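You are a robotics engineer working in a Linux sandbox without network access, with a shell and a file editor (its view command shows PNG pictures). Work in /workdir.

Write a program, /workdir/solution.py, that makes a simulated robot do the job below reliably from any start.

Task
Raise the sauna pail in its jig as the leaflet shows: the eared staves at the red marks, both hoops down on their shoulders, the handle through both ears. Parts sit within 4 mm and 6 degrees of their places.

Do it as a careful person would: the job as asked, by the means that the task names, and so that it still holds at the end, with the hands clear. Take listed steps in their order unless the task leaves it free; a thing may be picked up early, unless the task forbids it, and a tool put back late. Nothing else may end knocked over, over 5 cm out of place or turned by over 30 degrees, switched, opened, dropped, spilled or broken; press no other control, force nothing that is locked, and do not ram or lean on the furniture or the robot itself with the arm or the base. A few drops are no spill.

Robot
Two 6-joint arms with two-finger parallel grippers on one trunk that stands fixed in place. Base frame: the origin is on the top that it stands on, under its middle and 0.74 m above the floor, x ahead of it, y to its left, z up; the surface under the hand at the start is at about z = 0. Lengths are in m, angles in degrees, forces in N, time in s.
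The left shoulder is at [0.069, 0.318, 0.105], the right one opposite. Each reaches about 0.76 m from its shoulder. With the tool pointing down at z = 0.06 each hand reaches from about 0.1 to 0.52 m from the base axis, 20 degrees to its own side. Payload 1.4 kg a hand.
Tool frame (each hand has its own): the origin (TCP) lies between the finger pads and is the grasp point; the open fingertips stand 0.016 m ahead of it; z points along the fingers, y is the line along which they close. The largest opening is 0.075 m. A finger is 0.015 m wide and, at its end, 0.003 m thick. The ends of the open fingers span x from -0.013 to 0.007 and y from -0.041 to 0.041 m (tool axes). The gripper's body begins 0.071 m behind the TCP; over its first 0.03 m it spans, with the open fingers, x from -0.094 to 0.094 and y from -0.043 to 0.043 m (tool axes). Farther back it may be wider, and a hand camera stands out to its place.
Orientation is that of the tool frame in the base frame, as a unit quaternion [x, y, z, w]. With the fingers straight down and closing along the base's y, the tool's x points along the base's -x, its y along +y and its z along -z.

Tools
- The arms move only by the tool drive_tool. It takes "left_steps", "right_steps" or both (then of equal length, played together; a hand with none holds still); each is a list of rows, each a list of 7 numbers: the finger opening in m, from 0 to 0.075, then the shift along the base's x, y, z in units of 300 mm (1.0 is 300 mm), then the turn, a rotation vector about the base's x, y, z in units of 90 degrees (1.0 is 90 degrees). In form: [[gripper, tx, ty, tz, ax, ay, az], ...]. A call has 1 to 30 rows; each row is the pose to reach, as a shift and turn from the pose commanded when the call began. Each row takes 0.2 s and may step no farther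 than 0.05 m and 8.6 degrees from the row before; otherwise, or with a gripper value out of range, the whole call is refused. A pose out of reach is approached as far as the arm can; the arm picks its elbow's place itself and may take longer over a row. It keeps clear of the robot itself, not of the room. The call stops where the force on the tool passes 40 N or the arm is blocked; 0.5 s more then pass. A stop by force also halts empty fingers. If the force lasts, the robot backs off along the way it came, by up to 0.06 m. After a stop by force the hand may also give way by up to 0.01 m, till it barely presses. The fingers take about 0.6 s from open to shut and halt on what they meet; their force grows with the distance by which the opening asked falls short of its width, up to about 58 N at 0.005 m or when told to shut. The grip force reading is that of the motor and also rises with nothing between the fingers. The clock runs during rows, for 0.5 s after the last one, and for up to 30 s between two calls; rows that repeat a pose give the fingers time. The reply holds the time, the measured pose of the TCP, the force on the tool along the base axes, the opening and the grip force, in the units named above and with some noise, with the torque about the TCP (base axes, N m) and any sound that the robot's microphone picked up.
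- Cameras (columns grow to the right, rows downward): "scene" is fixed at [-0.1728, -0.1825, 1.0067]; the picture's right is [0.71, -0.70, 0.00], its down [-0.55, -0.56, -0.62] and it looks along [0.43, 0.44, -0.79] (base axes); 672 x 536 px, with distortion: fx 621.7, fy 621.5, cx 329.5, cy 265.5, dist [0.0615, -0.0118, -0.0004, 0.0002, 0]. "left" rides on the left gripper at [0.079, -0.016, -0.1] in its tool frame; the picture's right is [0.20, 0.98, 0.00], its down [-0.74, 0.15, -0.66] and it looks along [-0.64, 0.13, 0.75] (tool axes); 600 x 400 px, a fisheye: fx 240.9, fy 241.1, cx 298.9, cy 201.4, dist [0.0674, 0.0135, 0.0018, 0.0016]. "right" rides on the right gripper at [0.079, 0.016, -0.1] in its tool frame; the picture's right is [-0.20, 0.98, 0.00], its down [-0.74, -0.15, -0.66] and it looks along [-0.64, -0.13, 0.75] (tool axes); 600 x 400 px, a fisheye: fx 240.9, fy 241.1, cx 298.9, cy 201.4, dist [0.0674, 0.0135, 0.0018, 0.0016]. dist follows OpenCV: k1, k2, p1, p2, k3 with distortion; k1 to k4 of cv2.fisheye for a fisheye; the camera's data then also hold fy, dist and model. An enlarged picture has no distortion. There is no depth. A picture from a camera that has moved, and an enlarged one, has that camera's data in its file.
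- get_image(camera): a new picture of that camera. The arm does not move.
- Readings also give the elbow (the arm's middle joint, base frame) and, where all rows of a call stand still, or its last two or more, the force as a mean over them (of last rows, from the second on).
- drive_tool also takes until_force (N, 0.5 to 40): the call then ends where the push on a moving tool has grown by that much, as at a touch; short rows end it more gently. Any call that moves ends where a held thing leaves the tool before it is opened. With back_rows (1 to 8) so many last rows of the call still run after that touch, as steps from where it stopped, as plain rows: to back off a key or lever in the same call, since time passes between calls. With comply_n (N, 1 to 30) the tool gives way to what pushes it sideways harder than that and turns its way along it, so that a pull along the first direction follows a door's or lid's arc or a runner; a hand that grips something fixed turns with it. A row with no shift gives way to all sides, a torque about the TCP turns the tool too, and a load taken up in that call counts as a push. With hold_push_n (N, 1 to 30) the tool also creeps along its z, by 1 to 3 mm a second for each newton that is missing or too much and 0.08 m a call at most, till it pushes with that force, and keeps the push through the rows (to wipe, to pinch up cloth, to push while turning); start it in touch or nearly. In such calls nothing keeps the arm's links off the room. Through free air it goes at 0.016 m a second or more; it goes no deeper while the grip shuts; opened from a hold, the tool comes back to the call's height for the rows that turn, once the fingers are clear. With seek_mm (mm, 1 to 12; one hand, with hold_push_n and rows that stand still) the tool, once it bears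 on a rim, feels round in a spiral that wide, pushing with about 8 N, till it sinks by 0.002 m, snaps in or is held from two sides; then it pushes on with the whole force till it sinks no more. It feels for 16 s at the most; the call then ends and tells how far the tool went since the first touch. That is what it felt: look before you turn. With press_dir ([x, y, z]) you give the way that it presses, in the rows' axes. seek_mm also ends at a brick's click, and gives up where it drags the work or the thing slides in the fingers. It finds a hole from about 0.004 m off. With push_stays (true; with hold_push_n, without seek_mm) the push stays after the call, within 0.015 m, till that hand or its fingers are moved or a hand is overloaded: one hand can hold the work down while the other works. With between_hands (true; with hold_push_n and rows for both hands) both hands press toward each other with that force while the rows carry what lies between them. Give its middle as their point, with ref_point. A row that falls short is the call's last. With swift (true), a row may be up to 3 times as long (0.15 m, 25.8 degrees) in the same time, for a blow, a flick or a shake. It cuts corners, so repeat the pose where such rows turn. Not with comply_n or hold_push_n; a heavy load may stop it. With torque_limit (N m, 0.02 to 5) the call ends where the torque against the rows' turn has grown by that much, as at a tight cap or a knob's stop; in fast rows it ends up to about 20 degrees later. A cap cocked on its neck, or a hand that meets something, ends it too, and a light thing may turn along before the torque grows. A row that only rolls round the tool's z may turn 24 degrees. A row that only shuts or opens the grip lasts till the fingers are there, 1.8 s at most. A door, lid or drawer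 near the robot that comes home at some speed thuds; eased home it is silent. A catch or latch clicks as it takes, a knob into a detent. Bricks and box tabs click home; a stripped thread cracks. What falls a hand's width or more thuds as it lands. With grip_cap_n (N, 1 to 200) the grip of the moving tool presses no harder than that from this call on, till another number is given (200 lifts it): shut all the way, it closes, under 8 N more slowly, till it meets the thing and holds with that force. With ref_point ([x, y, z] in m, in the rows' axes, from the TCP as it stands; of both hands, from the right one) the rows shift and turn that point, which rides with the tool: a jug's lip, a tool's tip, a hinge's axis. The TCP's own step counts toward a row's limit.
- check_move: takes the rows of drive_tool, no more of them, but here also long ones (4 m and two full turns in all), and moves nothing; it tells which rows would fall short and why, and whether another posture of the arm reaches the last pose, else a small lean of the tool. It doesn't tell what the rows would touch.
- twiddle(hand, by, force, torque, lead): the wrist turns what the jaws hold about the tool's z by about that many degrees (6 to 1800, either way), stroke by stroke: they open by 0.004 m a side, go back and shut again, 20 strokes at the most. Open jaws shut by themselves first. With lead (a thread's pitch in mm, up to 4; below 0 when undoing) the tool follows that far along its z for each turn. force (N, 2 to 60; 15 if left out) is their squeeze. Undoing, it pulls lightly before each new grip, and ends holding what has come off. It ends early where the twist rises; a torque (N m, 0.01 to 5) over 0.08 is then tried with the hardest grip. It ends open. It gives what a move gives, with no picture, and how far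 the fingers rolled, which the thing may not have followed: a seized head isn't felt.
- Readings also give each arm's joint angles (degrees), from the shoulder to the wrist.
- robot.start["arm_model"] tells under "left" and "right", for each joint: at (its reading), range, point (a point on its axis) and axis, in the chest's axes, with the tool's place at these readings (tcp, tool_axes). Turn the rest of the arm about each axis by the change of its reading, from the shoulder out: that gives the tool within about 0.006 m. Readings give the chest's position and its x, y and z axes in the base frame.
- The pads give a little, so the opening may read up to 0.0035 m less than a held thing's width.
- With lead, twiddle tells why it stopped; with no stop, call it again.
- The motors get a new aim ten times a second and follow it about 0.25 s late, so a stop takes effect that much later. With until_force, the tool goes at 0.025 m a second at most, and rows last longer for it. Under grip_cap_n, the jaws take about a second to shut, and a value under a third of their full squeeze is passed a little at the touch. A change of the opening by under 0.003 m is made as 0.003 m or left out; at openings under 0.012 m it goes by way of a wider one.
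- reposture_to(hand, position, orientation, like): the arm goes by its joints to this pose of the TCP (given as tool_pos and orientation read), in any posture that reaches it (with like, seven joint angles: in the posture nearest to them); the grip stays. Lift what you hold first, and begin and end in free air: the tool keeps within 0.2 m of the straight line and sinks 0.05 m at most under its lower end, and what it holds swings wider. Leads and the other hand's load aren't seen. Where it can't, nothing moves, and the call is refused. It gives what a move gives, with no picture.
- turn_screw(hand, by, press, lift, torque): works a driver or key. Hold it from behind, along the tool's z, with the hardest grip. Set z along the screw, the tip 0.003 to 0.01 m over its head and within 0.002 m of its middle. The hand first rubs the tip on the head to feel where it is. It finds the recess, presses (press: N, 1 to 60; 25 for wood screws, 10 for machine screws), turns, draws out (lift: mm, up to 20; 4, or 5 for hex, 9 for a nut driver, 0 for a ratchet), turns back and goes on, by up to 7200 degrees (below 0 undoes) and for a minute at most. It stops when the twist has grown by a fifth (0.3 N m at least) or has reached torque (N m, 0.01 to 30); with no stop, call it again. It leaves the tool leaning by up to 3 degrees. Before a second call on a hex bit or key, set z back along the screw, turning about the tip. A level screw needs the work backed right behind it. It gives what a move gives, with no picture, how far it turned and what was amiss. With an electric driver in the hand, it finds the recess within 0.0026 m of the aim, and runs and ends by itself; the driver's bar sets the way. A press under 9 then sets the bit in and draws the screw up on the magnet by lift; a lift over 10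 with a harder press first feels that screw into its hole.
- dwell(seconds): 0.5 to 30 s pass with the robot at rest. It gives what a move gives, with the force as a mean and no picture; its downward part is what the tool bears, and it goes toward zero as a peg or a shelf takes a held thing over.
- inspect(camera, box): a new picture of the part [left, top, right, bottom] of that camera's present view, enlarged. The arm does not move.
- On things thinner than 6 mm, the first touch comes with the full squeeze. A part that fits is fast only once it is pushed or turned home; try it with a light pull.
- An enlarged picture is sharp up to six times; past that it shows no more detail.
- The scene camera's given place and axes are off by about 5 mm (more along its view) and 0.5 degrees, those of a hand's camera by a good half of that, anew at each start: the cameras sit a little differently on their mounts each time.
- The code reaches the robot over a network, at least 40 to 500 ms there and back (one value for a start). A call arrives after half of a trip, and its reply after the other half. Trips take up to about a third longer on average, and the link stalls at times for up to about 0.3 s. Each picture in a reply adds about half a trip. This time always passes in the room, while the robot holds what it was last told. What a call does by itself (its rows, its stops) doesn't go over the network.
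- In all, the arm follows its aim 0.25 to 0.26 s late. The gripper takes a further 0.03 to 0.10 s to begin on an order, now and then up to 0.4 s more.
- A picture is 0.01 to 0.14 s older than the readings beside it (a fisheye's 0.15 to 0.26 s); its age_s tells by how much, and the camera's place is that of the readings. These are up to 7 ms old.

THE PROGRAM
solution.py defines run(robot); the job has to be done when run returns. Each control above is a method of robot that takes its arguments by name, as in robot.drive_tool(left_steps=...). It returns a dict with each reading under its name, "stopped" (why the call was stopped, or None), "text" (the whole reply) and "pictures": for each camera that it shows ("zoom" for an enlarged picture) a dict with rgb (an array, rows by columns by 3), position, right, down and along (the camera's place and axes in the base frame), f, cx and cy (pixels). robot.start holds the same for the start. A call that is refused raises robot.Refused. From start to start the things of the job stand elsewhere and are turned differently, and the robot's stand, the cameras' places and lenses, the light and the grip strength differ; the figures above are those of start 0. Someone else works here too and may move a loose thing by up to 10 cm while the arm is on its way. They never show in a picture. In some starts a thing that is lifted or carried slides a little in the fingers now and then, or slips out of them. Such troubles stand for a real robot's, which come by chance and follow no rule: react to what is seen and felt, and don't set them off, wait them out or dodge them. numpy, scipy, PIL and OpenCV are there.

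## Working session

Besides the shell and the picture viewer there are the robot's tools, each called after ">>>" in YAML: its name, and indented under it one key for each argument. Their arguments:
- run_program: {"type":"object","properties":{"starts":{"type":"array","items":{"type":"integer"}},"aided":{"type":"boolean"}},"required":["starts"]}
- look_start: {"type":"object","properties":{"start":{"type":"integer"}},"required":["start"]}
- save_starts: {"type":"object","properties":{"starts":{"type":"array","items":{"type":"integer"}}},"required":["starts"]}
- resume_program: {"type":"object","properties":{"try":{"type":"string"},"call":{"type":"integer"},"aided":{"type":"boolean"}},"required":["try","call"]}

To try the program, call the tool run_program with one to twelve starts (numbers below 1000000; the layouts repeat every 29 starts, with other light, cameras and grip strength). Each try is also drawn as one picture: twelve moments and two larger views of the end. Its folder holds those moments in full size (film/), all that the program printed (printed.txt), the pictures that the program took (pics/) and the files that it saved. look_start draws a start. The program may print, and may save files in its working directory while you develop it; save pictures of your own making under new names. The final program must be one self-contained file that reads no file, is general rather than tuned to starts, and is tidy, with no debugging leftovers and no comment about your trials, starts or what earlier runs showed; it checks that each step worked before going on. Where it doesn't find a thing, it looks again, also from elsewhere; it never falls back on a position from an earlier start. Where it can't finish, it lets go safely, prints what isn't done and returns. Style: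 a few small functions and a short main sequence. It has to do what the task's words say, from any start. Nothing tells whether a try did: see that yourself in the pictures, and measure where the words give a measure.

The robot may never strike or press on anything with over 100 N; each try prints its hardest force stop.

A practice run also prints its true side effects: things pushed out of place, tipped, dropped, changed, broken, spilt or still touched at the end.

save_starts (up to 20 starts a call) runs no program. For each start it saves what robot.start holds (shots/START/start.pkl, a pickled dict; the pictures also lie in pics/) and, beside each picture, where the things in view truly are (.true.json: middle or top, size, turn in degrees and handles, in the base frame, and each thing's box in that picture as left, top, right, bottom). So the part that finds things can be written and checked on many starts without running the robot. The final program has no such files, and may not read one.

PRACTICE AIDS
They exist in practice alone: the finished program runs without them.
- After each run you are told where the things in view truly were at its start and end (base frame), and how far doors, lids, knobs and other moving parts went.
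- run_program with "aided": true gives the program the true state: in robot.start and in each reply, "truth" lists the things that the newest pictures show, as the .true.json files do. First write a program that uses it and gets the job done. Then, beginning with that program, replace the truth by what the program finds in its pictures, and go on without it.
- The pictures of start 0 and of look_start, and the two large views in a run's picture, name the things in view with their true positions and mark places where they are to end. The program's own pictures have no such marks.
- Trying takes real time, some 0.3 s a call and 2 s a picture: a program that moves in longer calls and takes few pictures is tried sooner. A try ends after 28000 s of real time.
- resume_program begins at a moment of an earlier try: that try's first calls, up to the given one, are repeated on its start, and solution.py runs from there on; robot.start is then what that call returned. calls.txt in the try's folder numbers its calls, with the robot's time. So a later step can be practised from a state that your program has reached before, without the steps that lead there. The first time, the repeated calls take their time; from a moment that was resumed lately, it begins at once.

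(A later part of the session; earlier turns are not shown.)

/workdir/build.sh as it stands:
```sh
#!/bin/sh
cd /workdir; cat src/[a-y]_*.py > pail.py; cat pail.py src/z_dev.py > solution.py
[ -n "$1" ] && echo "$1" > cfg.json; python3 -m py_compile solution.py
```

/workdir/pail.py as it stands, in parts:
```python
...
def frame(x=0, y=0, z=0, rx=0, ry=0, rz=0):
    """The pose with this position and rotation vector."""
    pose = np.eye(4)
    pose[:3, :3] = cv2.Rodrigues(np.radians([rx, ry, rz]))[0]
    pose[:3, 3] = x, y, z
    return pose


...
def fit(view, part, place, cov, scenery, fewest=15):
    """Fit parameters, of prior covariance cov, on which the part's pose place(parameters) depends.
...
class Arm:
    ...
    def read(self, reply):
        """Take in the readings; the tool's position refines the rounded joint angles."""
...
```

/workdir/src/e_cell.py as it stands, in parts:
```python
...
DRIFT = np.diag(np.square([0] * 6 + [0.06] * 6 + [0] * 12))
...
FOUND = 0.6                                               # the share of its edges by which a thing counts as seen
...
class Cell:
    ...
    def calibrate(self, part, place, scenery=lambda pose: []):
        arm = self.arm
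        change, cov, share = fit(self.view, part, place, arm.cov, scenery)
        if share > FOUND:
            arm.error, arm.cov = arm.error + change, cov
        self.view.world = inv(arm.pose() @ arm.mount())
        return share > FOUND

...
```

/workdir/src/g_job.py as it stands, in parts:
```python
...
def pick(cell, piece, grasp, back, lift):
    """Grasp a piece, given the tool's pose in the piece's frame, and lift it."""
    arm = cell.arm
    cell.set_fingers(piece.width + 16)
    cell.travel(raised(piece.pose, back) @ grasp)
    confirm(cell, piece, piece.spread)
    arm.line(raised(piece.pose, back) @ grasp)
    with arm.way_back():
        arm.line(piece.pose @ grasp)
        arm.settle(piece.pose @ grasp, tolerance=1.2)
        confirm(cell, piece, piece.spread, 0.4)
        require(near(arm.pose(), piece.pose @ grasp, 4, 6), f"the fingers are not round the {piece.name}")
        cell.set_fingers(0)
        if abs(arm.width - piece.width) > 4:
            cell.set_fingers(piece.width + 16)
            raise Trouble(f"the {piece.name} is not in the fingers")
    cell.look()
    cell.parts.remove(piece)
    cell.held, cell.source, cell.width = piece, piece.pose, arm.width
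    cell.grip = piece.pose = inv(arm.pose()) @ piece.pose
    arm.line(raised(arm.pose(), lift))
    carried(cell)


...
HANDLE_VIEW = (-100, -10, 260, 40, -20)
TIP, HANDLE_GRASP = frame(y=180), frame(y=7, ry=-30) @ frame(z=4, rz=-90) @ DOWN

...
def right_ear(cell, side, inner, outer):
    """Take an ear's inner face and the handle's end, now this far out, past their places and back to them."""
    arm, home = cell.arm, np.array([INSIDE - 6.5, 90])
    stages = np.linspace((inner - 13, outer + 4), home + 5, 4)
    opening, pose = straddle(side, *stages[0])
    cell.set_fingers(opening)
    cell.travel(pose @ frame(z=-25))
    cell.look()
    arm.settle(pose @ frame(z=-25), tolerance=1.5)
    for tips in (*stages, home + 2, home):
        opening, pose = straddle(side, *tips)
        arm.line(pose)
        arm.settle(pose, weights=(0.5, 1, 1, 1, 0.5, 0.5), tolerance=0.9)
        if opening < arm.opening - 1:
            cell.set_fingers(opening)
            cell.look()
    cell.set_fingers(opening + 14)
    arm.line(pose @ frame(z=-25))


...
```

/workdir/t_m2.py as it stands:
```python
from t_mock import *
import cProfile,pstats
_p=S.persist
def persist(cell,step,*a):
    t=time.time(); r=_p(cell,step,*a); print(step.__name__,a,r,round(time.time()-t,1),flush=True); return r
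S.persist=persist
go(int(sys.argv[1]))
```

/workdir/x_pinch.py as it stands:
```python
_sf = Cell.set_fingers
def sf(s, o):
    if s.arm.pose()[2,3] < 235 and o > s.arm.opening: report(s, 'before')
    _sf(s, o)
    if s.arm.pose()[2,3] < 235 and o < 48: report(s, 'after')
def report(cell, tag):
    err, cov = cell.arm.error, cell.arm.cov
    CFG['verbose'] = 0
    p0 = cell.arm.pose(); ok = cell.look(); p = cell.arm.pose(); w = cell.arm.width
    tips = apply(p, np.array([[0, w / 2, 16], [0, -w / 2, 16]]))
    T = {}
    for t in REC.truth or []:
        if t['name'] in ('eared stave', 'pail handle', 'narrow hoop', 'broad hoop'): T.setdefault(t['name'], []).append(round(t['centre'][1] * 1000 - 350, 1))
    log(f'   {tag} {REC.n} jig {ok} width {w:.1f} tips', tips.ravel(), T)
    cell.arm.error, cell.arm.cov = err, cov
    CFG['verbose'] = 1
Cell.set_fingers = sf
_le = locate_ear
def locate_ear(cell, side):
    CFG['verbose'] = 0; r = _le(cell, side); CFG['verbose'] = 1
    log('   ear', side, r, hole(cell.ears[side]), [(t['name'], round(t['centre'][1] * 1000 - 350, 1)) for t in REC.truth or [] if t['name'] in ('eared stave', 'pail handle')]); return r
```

>>> resume_program:
  try: "025_start7"
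  call: 623
  aided: true

```text
start 7: the program ran to its end; ended at 1161 s after 127 calls; force stops 0; side effects: none; picture: runs/028_start7/film.png
truly, at the start (base frame, m): pail bottom middle [0.503, 0.672, 0.025], turned -98.0 degrees; plain stave middle [0.226, 0.52, 0.069], turned -90.0 degrees; plain stave middle [0.278, 0.52, 0.069], turned -90.0 degrees; plain stave middle [0.33, 0.52, 0.069], turned -90.0 degrees; plain stave middle [0.382, 0.52, 0.069], turned -90.0 degrees; eared stave middle [0.434, 0.519, 0.1], turned -90.0 degrees; plain stave middle [0.226, 0.18, 0.069], turned -90.0 degrees; plain stave middle [0.278, 0.18, 0.069], turned -90.0 degrees; plain stave middle [0.33, 0.18, 0.069], turned -90.0 degrees; plain stave middle [0.382, 0.18, 0.069], turned -90.0 degrees; eared stave middle [0.434, 0.18, 0.1], turned -90.0 degrees; broad hoop middle [0.278, 0.668, 0.011], turned -101.0 degrees; narrow hoop middle [0.203, 0.032, 0.007], turned -107.0 degrees; pail handle middle [0.44, 0.025, 0.027], turned -90.0 degrees; new leather middle [0.3, -0.365, 0.008], turned -90.0 degrees; new leather middle [0.25, -0.44, 0.008], turned -90.0 degrees
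truly, at the end (base frame, m): pail bottom middle [0.3, 0.35, 0.047], turned -90.0 degrees; plain stave middle [0.256, 0.409, 0.075], turned -144.0 degrees; plain stave middle [0.344, 0.409, 0.075], turned 144.0 degrees; plain stave middle [0.23, 0.372, 0.075], turned -108.0 degrees; plain stave middle [0.37, 0.372, 0.075], turned 109.0 degrees; eared stave middle [0.3, 0.424, 0.106], turned 180.0 degrees; plain stave middle [0.23, 0.327, 0.075], turned -72.0 degrees; plain stave middle [0.256, 0.291, 0.075], turned -37.0 degrees; plain stave middle [0.344, 0.291, 0.075], turned 36.0 degrees; plain stave middle [0.37, 0.327, 0.075], turned 72.0 degrees; eared stave middle [0.3, 0.276, 0.106], turned 0.0 degrees; broad hoop middle [0.3, 0.349, 0.055], turned -78.0 degrees; narrow hoop middle [0.3, 0.35, 0.111], turned -7.0 degrees; pail handle middle [0.3, 0.349, 0.179], turned -90.0 degrees; new leather middle [0.3, -0.365, 0.008], turned -90.0 degrees; new leather middle [0.25, -0.44, 0.008], turned -90.0 degrees
== end: call 750, 376s cpu 20 18:623
```

```bash
cd /workdir; grep -v route runs/028_start7/log.txt | cut -c1-240 | grep -v '\] eared'
```

```text
== 18 its centring: call 623, 0s
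   [625] jig 0.82 n644 [-0.73  0.35  0.23  0.21 -0.09 -0.29]
   ear -1 True [  2.19 -54.39 180.15] [('eared stave', 74.0), ('eared stave', -66.0), ('pail handle', -1.0)]
   ear 1 True [  1.77  70.35 180.6 ] [('eared stave', 74.0), ('eared stave', -66.0), ('pail handle', -1.0)]
   [625] handle 0.49 n105 [ 0.93 -1.06 -0.13 -0.42 -0.   -0.19]
   [625] handle 0.55 n111 [ 0.32  3.04  0.23 -0.34 -0.    0.24]
   [625] handle 0.57 n111 [ 0.53  0.46  0.21 -0.43 -0.    0.12]
   [625] handle 0.58 n111 [ 0.63 -2.13  0.09 -0.47 -0.   -0.02]
   [625] handle 0.33 n107 [ 0.14  0.21  0.17 -0.19 -0.    0.14]
   [628] jig 0.82 n406 [ 0.08  0.27  0.02  0.09 -0.02  0.1 ]
   settle 1.04 in 0
   settle 0.72 in 5
   settle 0.77 in 1
   [638] jig 0.80 n405 [ 0.02 -0.15 -0.27  0.04  0.07 -0.01]
   settle 0.62 in 2
   after 643 jig True width 41.6 tips [ -7.61 -54.84 189.81   0.74 -93.61 177.25] {'eared stave': [72.0, -71.0], 'broad hoop': [-1.0], 'narrow hoop': [-1.0], 'pail handle': [-5.0]}
   [644] jig 0.81 n409 [-0.09 -0.17 -0.13 -0.03  0.06  0.02]
   settle 0.61 in 7
   after 654 jig True width 32.9 tips [ -6.94 -61.05 191.49  -0.2  -91.54 181.12] {'eared stave': [71.0, -73.0], 'broad hoop': [-2.0], 'narrow hoop': [-2.0], 'pail handle': [-2.0]}
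   [655] jig 0.76 n398 [ 0.16  0.59 -0.14  0.19 -0.02  0.23]
   settle 1.02 in 14
   settle 0.82 in 1
   before 673 jig True width 32.7 tips [ -5.61 -59.78 190.25   1.08 -90.38 180.85] {'eared stave': [70.0, -73.0], 'broad hoop': [-2.0], 'narrow hoop': [-3.0], 'pail handle': [-1.0]}
   after 675 jig True width 46.7 tips [ -7.7  -52.59 192.14   1.9  -96.27 178.67] {'eared stave': [71.0, -71.0], 'broad hoop': [-2.0], 'narrow hoop': [-2.0], 'pail handle': [1.0]}
   [678] jig 0.84 n628 [-0.17 -0.35  0.62 -0.13 -0.5  -0.14]
   ear -1 True [ -1.64 -65.18 180.46] [('eared stave', 71.0), ('eared stave', -71.0), ('pail handle', 1.0)]
   ear 1 True [  1.14  64.38 180.65] [('eared stave', 71.0), ('eared stave', -71.0), ('pail handle', 1.0)]
   [678] handle 0.51 n107 [ 0.88 -0.4   0.78 -0.57 -0.    0.23]
   [678] handle 0.65 n101 [ 0.86  4.98  0.34 -0.54 -0.    0.18]
   [678] handle 0.66 n102 [ 1.08  2.32  0.45 -0.63 -0.    0.1 ]
   [678] handle 0.68 n103 [ 1.18 -0.47  0.58 -0.7  -0.    0.07]
   [678] handle 0.70 n103 [ 1.24 -3.29  0.64 -0.76 -0.    0.02]
   [682] jig 0.38 n279 [-0.2  -0.06 -0.4  -0.17  0.3   0.01]
   settle 1.41 in 3
   settle 0.63 in 5
   settle 0.63 in 0
   after 694 jig True width 44.6 tips [  4.65  92.84 176.81  -8.05  51.34 187.09] {'eared stave': [71.0, -71.0], 'broad hoop': [-2.0], 'narrow hoop': [-2.0], 'pail handle': [1.0]}
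   [695] jig 0.86 n277 [ 0.4  -2.16 -0.85 -0.63  0.3  -0.25]
   settle 0.82 in 0
   after 698 jig True width 38.6 tips [  1.88  95.01 179.87  -9.18  59.03 188.41] {'eared stave': [72.0, -69.0], 'broad hoop': [-1.0], 'narrow hoop': [-1.0], 'pail handle': [4.0]}
   [699] jig 0.86 n274 [ 0.13  0.05 -0.22 -0.09 -0.02  0.01]
   settle 0.76 in 1
   after 703 jig True width 32.7 tips [  0.41  93.88 179.7   -8.89  63.43 187.18] {'eared stave': [75.0, -67.0], 'broad hoop': [0.0], 'narrow hoop': [0.0], 'pail handle': [4.0]}
   [704] jig 0.82 n282 [ 0.14  0.05 -0.24 -0.06  0.01 -0.01]
   settle 0.83 in 0
   settle 0.39 in 1
   before 708 jig True width 32.7 tips [  0.26  91.   180.64  -8.93  60.43 187.75] {'eared stave': [73.0, -68.0], 'broad hoop': [-1.0], 'narrow hoop': [0.0], 'pail handle': [1.0]}
   after 710 jig True width 46.7 tips [  2.12  97.65 179.04 -11.02  54.01 189.23] {'eared stave': [73.0, -68.0], 'broad hoop': [-1.0], 'narrow hoop': [0.0], 'pail handle': [1.0]}
   [714] jig 0.85 n640 [-0.75  0.42  0.75  0.4  -0.5   0.15]
   ear -1 True [ -0.41 -59.25 180.36] [('eared stave', 73.0), ('eared stave', -68.0), ('pail handle', 1.0)]
   ear 1 True [  0.53  69.15 180.62] [('eared stave', 73.0), ('eared stave', -68.0), ('pail handle', 1.0)]
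   [714] handle 0.43 n107 [ 1.27 -0.92 -0.39 -0.57  0.   -0.3 ]
   [714] handle 0.41 n110 [ 0.75 -3.39 -0.25 -0.5   0.   -0.16]
   [714] handle 0.72 n104 [ 0.41  2.28 -0.31 -0.42 -0.    0.05]
   [714] handle 0.71 n104 [ 0.38 -0.6  -0.3  -0.46 -0.   -0.01]
   [714] handle 0.68 n105 [ 0.35 -3.45 -0.28 -0.5  -0.   -0.06]
   [717] jig 0.75 n413 [-0.07  0.26 -0.59  0.18  0.26 -0.06]
   settle 1.47 in 1
   settle 0.49 in 3
   settle 0.72 in 5
   after 730 jig True width 46.7 tips [ -7.15 -49.9  189.79   2.11 -93.49 175.8 ] {'eared stave': [73.0, -69.0], 'broad hoop': [-1.0], 'narrow hoop': [0.0], 'pail handle': [1.0]}
   [731] jig 0.77 n405 [ 0.06 -0.32 -0.27 -0.08  0.01  0.01]
   settle 0.71 in 2
   after 736 jig True width 39.8 tips [ -5.94 -56.42 190.12   2.14 -93.53 178.24] {'eared stave': [71.0, -72.0], 'broad hoop': [-1.0], 'narrow hoop': [-1.0], 'pail handle': [-3.0]}
   [737] jig 0.79 n397 [ 0.1   0.13 -0.12  0.03 -0.02  0.09]
   settle 0.50 in 0
   after 740 jig True width 32.7 tips [ -5.6  -64.16 190.84   1.14 -94.64 181.12] {'eared stave': [72.0, -75.0], 'broad hoop': [-1.0], 'narrow hoop': [-1.0], 'pail handle': [-5.0]}
   [741] jig 0.79 n397 [ 0.12  0.24  0.07  0.05 -0.07  0.09]
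   settle 0.79 in 0
   settle 0.53 in 1
   before 745 jig True width 32.7 tips [ -5.72 -60.2  189.75   0.89 -90.75 180.16] {'eared stave': [74.0, -74.0], 'broad hoop': [-1.0], 'narrow hoop': [0.0], 'pail handle': [-1.0]}
   after 747 jig True width 46.7 tips [ -7.37 -53.5  191.64   2.03 -97.13 177.9 ] {'eared stave': [74.0, -74.0], 'broad hoop': [-1.0], 'narrow hoop': [0.0], 'pail handle': [-1.0]}
   [750] jig 0.86 n629 [-0.22 -0.25  0.35 -0.06 -0.23  0.04]
   ear -1 True [  0.35 -70.2  180.5 ] [('eared stave', 74.0), ('eared stave', -74.0), ('pail handle', -1.0)]
   ear 1 True [  1.23  69.9  180.6 ] [('eared stave', 74.0), ('eared stave', -74.0), ('pail handle', -1.0)]
   [750] handle 0.57 n95 [ 0.44 -1.79 -0.76 -0.36 -0.   -0.28]
   [750] handle 0.78 n102 [ 0.14  2.75 -0.63 -0.32 -0.   -0.  ]
   [750] handle 0.77 n102 [ 0.11 -0.08 -0.63 -0.35 -0.   -0.07]
   [750] handle 0.78 n101 [ 0.08 -2.93 -0.59 -0.38 -0.   -0.12]
   [750] handle 0.78 n101 [ 0.   -5.83 -0.57 -0.39 -0.   -0.16]
== end: call 750, 376s cpu 20 18:623
```

```bash
cd /workdir; python3 - <<'E'
def sub(f,a,b):
    s=open(f).read(); assert s.count(a)==1,(f,a,s.count(a)); open(f,'w').write(s.replace(a,b))
f='src/g_job.py'
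sub(f,'home + 5, 4)','home + 3, 4)')
sub(f,'(*stages, home + 2, home)','(*stages, home + 7.5, home + 3, home)')
sub(f,'weights=(0.5, 1, 1, 1, 0.5, 0.5), tolerance=0.9','weights=(0.5, 1, 0.7, 0.7, 0.3, 0.3), tolerance=0.9')
f='src/e_cell.py'
sub(f,'''        change, cov, share = fit(self.view, part, place, arm.cov, scenery)
        if share > FOUND:
            arm.error, arm.cov = arm.error + change, cov
''','''        for doubt in (0, 20 * DRIFT):
            change, cov, share = fit(self.view, part, place, arm.cov + doubt, scenery)
            if share > FOUND:
                arm.error, arm.cov = arm.error + change, cov
                break
''')
E
./build.sh '{"keep":0,"resume":"/workdir/runs/025_start11/ck17.pkl","extra":"/workdir/x_pinch.py"}'; sed -i 's/s.arm.pose()\[2,3\] < 235/s.held is None and s.handle.pose[2,3]>100 and s.arm.pose()[2,3] < 235/' x_pinch.py
```

```text
(no output)
```

>>> resume_program:
  try: "025_start11"
  call: 518
  aided: true

```text
start 11: the program ran to its end; ended at 1189 s after 168 calls; force stops 0; side effects: none; picture: runs/029_start11/film.png
truly, at the start (base frame, m): pail bottom middle [0.515, 0.66, 0.025], turned -65.0 degrees; plain stave middle [0.226, 0.52, 0.069], turned -90.0 degrees; plain stave middle [0.278, 0.52, 0.069], turned -90.0 degrees; plain stave middle [0.33, 0.52, 0.069], turned -90.0 degrees; plain stave middle [0.382, 0.52, 0.069], turned -90.0 degrees; eared stave middle [0.434, 0.52, 0.1], turned -90.0 degrees; plain stave middle [0.226, 0.18, 0.069], turned -90.0 degrees; plain stave middle [0.278, 0.18, 0.069], turned -90.0 degrees; plain stave middle [0.33, 0.18, 0.069], turned -90.0 degrees; plain stave middle [0.382, 0.18, 0.069], turned -90.0 degrees; eared stave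 middle [0.434, 0.18, 0.1], turned -90.0 degrees; broad hoop middle [0.259, 0.689, 0.011], turned -104.0 degrees; narrow hoop middle [0.218, -0.004, 0.007], turned -61.0 degrees; pail handle middle [0.44, 0.025, 0.027], turned -90.0 degrees; new leather middle [0.3, -0.365, 0.008], turned -90.0 degrees; new leather middle [0.25, -0.44, 0.008], turned -90.0 degrees
truly, at the end (base frame, m): pail bottom middle [0.3, 0.35, 0.047], turned -54.0 degrees; plain stave middle [0.257, 0.409, 0.075], turned -144.0 degrees; plain stave middle [0.343, 0.409, 0.075], turned 145.0 degrees; plain stave middle [0.23, 0.373, 0.075], turned -108.0 degrees; plain stave middle [0.37, 0.373, 0.075], turned 109.0 degrees; eared stave middle [0.3, 0.425, 0.106], turned -180.0 degrees; plain stave middle [0.23, 0.328, 0.075], turned -72.0 degrees; plain stave middle [0.256, 0.291, 0.075], turned -36.0 degrees; plain stave middle [0.345, 0.291, 0.075], turned 36.0 degrees; plain stave middle [0.371, 0.328, 0.075], turned 72.0 degrees; eared stave middle [0.301, 0.276, 0.106], turned 0.0 degrees; broad hoop middle [0.3, 0.35, 0.055], turned -94.0 degrees; narrow hoop middle [0.3, 0.351, 0.111], turned -7.0 degrees; pail handle middle [0.3, 0.35, 0.179], turned -90.0 degrees; new leather middle [0.3, -0.365, 0.008], turned -90.0 degrees; new leather middle [0.25, -0.44, 0.008], turned -90.0 degrees
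   TROUBLE at call 529: the fingers are not round the handle
Trouble: the fingers are not round the handle
== end: call 686, 584s cpu 20 17:518 18:648
```

```bash
cd /workdir; grep -v route runs/029_start11/log.txt | cut -c1-240
```

```text
== 17 the handle: call 518, 0s
   [520] jig 0.87 n750 [-0.01 -0.15  0.04 -0.09  0.03  0.  ]
   ear -1 True [  1.57 -68.5  180.62] [('eared stave', 74.0), ('eared stave', -74.0), ('pail handle', -325.0)]
   ear 1 True [ -0.36  68.36 180.7 ] [('eared stave', 74.0), ('eared stave', -74.0), ('pail handle', -325.0)]
   [524] handle 0.72 n121 [-2.2   1.38 -0.13  0.08  0.   -0.49]
   settle 1.14 in 2
   [529] handle 0.79 n121 [0.69 3.52 2.02 0.31 0.   2.08]
   near False [-4.2  -1.08  1.42  0.06 -1.75  1.81] 4 6
   TROUBLE at call 529: the fingers are not round the handle
   [540] jig 0.85 n750 [ 0.06  0.12  0.13  0.04 -0.1   0.01]
   ear -1 True [  1.31 -68.68 180.57] [('eared stave', 74.0), ('eared stave', -74.0), ('pail handle', -326.0)]
   ear 1 True [ -0.62  68.19 180.72] [('eared stave', 74.0), ('eared stave', -74.0), ('pail handle', -326.0)]
   [544] handle 0.73 n120 [-0.39 -0.43  0.24  0.    0.    0.41]
   settle 0.51 in 3
   [550] handle 0.83 n126 [ 0.12  1.27  0.36  0.2  -0.   -0.35]
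   near True [-1.06 -0.4   0.65  0.13 -0.08 -0.38] 4 6
   width 12.7
   [554] handle 0.77 n113 [-0.49 -0.82 -0.56  0.22  0.02  0.49]
   [554] handle 0.75 n119 [-5.4   0.28  4.8  -0.06 -1.02  0.61]
   [558] jig 0.78 n745 [21.75  1.18  2.6  -0.81  0.02 -0.2 ]
   [559] jig 0.88 n152 [-0.62  0.29  0.29 -0.06  0.03  0.08]
   [559] handle 0.46 n114 [-0.22  0.53  0.   -0.   -0.   -0.28]
   [560] eared stave 0.62 n160 [ 0.   -0.   -0.   -0.27  0.29 -0.22]
   [560] handle 0.61 n200 [ 0.09 -0.15  4.9  -0.    2.89  0.57]
   [560] handle 0.66 n201 [-0.02 -0.05  5.1  -0.    3.24 -0.41]
   [560] eared stave 0.80 n96 [ 0.   -0.09 -0.02  0.9   0.    0.  ]
   near False [ -4.51 -11.66   1.76   2.89   0.75   3.18] 1.3 2
   settle 0.50 in 4
   [565] jig 0.93 n143 [-0.01 -0.02  0.12 -0.02 -0.03 -0.01]
   [565] handle 0.89 n115 [-4.93  1.29  0.01 -0.   -0.   -0.56]
   [566] eared stave 0.70 n158 [ 0.   -0.   -0.   -0.28  0.28 -0.23]
   [566] handle 0.90 n164 [ 0.06 -0.1   0.27  0.   -0.06  0.33]
   [566] handle 0.92 n164 [ 0.06 -0.1   0.27  0.   -0.06  0.33]
   [566] eared stave 0.81 n96 [ 0.    0.29 -0.    0.11  0.   -0.  ]
   near False [ 0.47 -5.03  0.54 -0.26 -0.53  0.33] 1.3 2
   settle 0.59 in 9
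   [576] jig 0.88 n171 [-0.14 -0.14  0.09 -0.12  0.    0.  ]
   [576] handle 0.85 n115 [-0.29  0.06  0.   -0.   -0.   -0.27]
   [577] eared stave 0.58 n158 [ 0.01 -0.    0.   -0.34  0.29 -0.22]
   [577] handle 0.78 n186 [ 0.05 -0.15  0.49  0.   -0.04  0.12]
   [577] handle 0.78 n186 [ 0.05 -0.13  0.5   0.   -0.04  0.11]
   [577] eared stave 0.81 n91 [ 0.    0.1  -0.45  0.11  0.   -0.05]
   near False [-0.78 -0.43 -1.14  0.04  0.4   0.16] 1.3 2
   settle 0.51 in 4
   [582] jig 0.88 n170 [-0.03  0.04  0.02  0.    0.02  0.01]
   [582] handle 0.80 n115 [-0.5   0.29  0.01 -0.   -0.   -0.26]
   [583] eared stave 0.59 n157 [ 0.   -0.    0.   -0.37  0.28 -0.23]
   [583] handle 0.76 n184 [ 0.05 -0.15  0.16  0.   -0.01  0.23]
   [583] handle 0.77 n184 [ 0.05 -0.14  0.16  0.   -0.01  0.22]
   [583] eared stave 0.80 n91 [ 0.    0.11 -0.17  0.05  0.   -0.03]
   near True [ 0.32 -0.79 -0.27  0.14  0.32 -0.08] 1.3 2
   [630] jig 0.97 n319 [ 0.04 -0.09  0.06 -0.02  0.03 -0.02]
   [630] handle 0.76 n100 [-0.19  0.11  0.   -0.   -0.   -0.34]
   [631] eared stave 0.71 n77 [ 0.    0.    0.   -0.16  0.15  0.04]
   [631] handle 0.70 n187 [ 0.3   0.71  0.33 -0.    0.01  0.29]
   [631] handle 0.66 n187 [ 0.3   0.71  0.34 -0.    0.    0.29]
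   [631] eared stave 0.68 n78 [ 0.   -0.04 -0.05 -0.02  0.    0.02]
   near False [ 1.66 -5.11  0.01 -0.09  0.27  0.06] 1.3 2
   settle 0.55 in 1
   [633] jig 0.92 n318 [ 0.07 -0.1   0.02  0.01  0.01 -0.01]
   [633] handle 0.76 n91 [-0.7  -0.48  0.    0.   -0.   -0.42]
   [634] eared stave 0.77 n79 [ 0.   -0.    0.   -0.35  0.18 -0.19]
   [634] handle 0.73 n180 [ 0.3   0.68  0.01 -0.   -0.11  0.31]
   [634] handle 0.72 n180 [ 0.29  0.68  0.01 -0.   -0.11  0.31]
   [634] eared stave 0.79 n78 [ 0.   -0.19 -0.03 -0.08  0.    0.02]
   near True [-0.22 -0.14 -0.05 -0.11 -0.09  0.09] 1.3 2
   settle 0.28 in 0
   before 645 jig True width 12.7 tips [  9.19 -82.49 177.54  -1.77 -82.36 171.13] {'eared stave': [76.0, -67.0], 'broad hoop': [1.0], 'narrow hoop': [2.0], 'pail handle': [-4.0]}
   after 647 jig True width 25.7 tips [ 14.75 -82.14 181.07  -7.42 -81.89 168.07] {'eared stave': [74.0, -71.0], 'broad hoop': [0.0], 'narrow hoop': [0.0], 'pail handle': [-5.0]}
== 18 its centring: call 648, 470s
   [650] jig 0.92 n652 [-0.65  0.18  0.68  0.18 -0.39  0.09]
   ear -1 True [ -2.54 -65.02 180.37] [('eared stave', 74.0), ('eared stave', -71.0), ('pail handle', -5.0)]
   ear 1 True [  0.84  70.55 180.49] [('eared stave', 74.0), ('eared stave', -71.0), ('pail handle', -5.0)]
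   [650] handle 0.69 n105 [ 0.93  2.49  0.22 -0.3  -0.   -0.04]
   [650] handle 0.76 n104 [ 1.08 -0.15  0.26 -0.37 -0.   -0.13]
   [650] handle 0.75 n104 [ 1.03 -2.98  0.31 -0.4  -0.   -0.18]
   [650] handle 0.73 n102 [ 0.98 -5.85  0.31 -0.42 -0.   -0.24]
   [650] handle 0.31 n104 [ 0.32  0.67  0.35  0.17  0.   -0.05]
   [653] jig 0.86 n427 [-0.13  0.31 -0.65  0.1   0.3   0.01]
   settle 1.23 in 1
   settle 0.66 in 2
   settle 0.58 in 0
   after 660 jig True width 46.7 tips [ -7.65 -53.68 188.54   1.64 -97.25 174.54] {'eared stave': [74.0, -71.0], 'broad hoop': [0.0], 'narrow hoop': [0.0], 'pail handle': [-5.0]}
   [661] jig 0.83 n426 [-0.32 -0.39 -0.28 -0.01  0.14 -0.18]
   settle 0.50 in 0
   after 664 jig True width 39.6 tips [ -6.46 -56.73 191.57   1.61 -93.62 179.66] {'eared stave': [74.0, -72.0], 'broad hoop': [0.0], 'narrow hoop': [-1.0], 'pail handle': [-4.0]}
   [665] jig 0.88 n411 [ 0.17  0.25 -0.12  0.1  -0.04  0.09]
   settle 0.75 in 2
   after 670 jig True width 32.8 tips [ -6.8  -62.43 189.83  -0.3  -93.06 180.07] {'eared stave': [73.0, -75.0], 'broad hoop': [0.0], 'narrow hoop': [-1.0], 'pail handle': [-2.0]}
   [671] jig 0.88 n421 [-0.05 -0.2  -0.08 -0.07  0.01 -0.01]
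   settle 0.60 in 3
   settle 0.55 in 2
   settle 0.64 in 1
   before 681 jig True width 32.8 tips [ -7.09 -59.13 190.49  -0.56 -89.78 180.81] {'eared stave': [75.0, -74.0], 'broad hoop': [0.0], 'narrow hoop': [1.0], 'pail handle': [0.0]}
   after 683 jig True width 46.8 tips [ -8.74 -52.33 192.58   0.56 -96.06 178.74] {'eared stave': [75.0, -74.0], 'broad hoop': [0.0], 'narrow hoop': [1.0], 'pail handle': [0.0]}
   [686] jig 0.91 n682 [-0.29  0.35  0.6   0.13 -0.38 -0.03]
   ear -1 True [  1.15 -69.64 180.52] [('eared stave', 75.0), ('eared stave', -74.0), ('pail handle', 0.0)]
   ear 1 True [  0.45  71.94 180.44] [('eared stave', 75.0), ('eared stave', -74.0), ('pail handle', 0.0)]
   [686] handle 0.62 n103 [-1.35  4.42 -0.34  0.27 -0.    0.39]
   [686] handle 0.60 n102 [-1.3   1.67 -0.34  0.21 -0.    0.3 ]
   [686] handle 0.62 n100 [-0.51 -0.22 -0.46  0.01 -0.    0.  ]
   [686] handle 0.65 n102 [-0.24 -2.62 -0.64 -0.07 -0.   -0.19]
   [686] handle 0.72 n99 [ 0.09 -4.67 -1.07 -0.13 -0.   -0.48]
== end: call 686, 584s cpu 20 17:518 18:648
```

```bash
cd /workdir; python3 - <<'E'
def sub(f,a,b):
    s=open(f).read(); assert s.count(a)==1,(f,a,s.count(a)); open(f,'w').write(s.replace(a,b))
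f='src/g_job.py'
sub(f,'frame(y=7, ry=-30) @ frame(z=4, rz=-90)','frame(y=6, ry=-30) @ frame(z=1, rz=-90)')
sub(f,'piece.pose @ grasp, 4, 6)','piece.pose @ grasp, 6, 6)')
E
./build.sh '{"keep":0}'; timeout 550 python3 t_m2.py 0
```

```text
calibrate_arm () True 1.8
  bottom at [115. 298.] lean 20.0 room -0.12
place_bottom () True 7.0
place_stave (4, 90, -1, 38, 4, 145) True 7.0
place_stave (9, 270, 1, 45, 8, 145) True 5.6
place_stave (0, 126, -1, 40, -7, 122) True 1.8
place_stave (6, 234, 1, 42, -9, 123) True 3.3
place_stave (5, 198, -1, -5, 0, 113) True 3.4
place_stave (2, 162, -1, 25, -5, 123) True 3.8
place_stave (1, 54, -1, 0, -8, 119) True 2.5
place_stave (3, 18, -1, 15, 0, 113) True 3.7
place_stave (7, 306, 1, 0, 0, 119) True 2.6
place_stave (8, 342, 1, 25, -5, 123) True 3.1
place_hoop (0, 44, 96) True 5.6
check_hoop (0, 44) True 1.9
place_hoop (1, 104, 130.5) True 3.3
check_hoop (1, 104) True 1.0
place_handle () True 2.2
Trouble: the handle does not lie midway in upright ears
Trouble: the handle does not lie midway in upright ears
Trouble: the handle does not lie midway in upright ears
Trouble: the handle does not lie midway in upright ears
true_handle () False 13.6
FAILED 0 its centring
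put_back () True 0.0
start 0 calls 806 rows 3839 time 73
```

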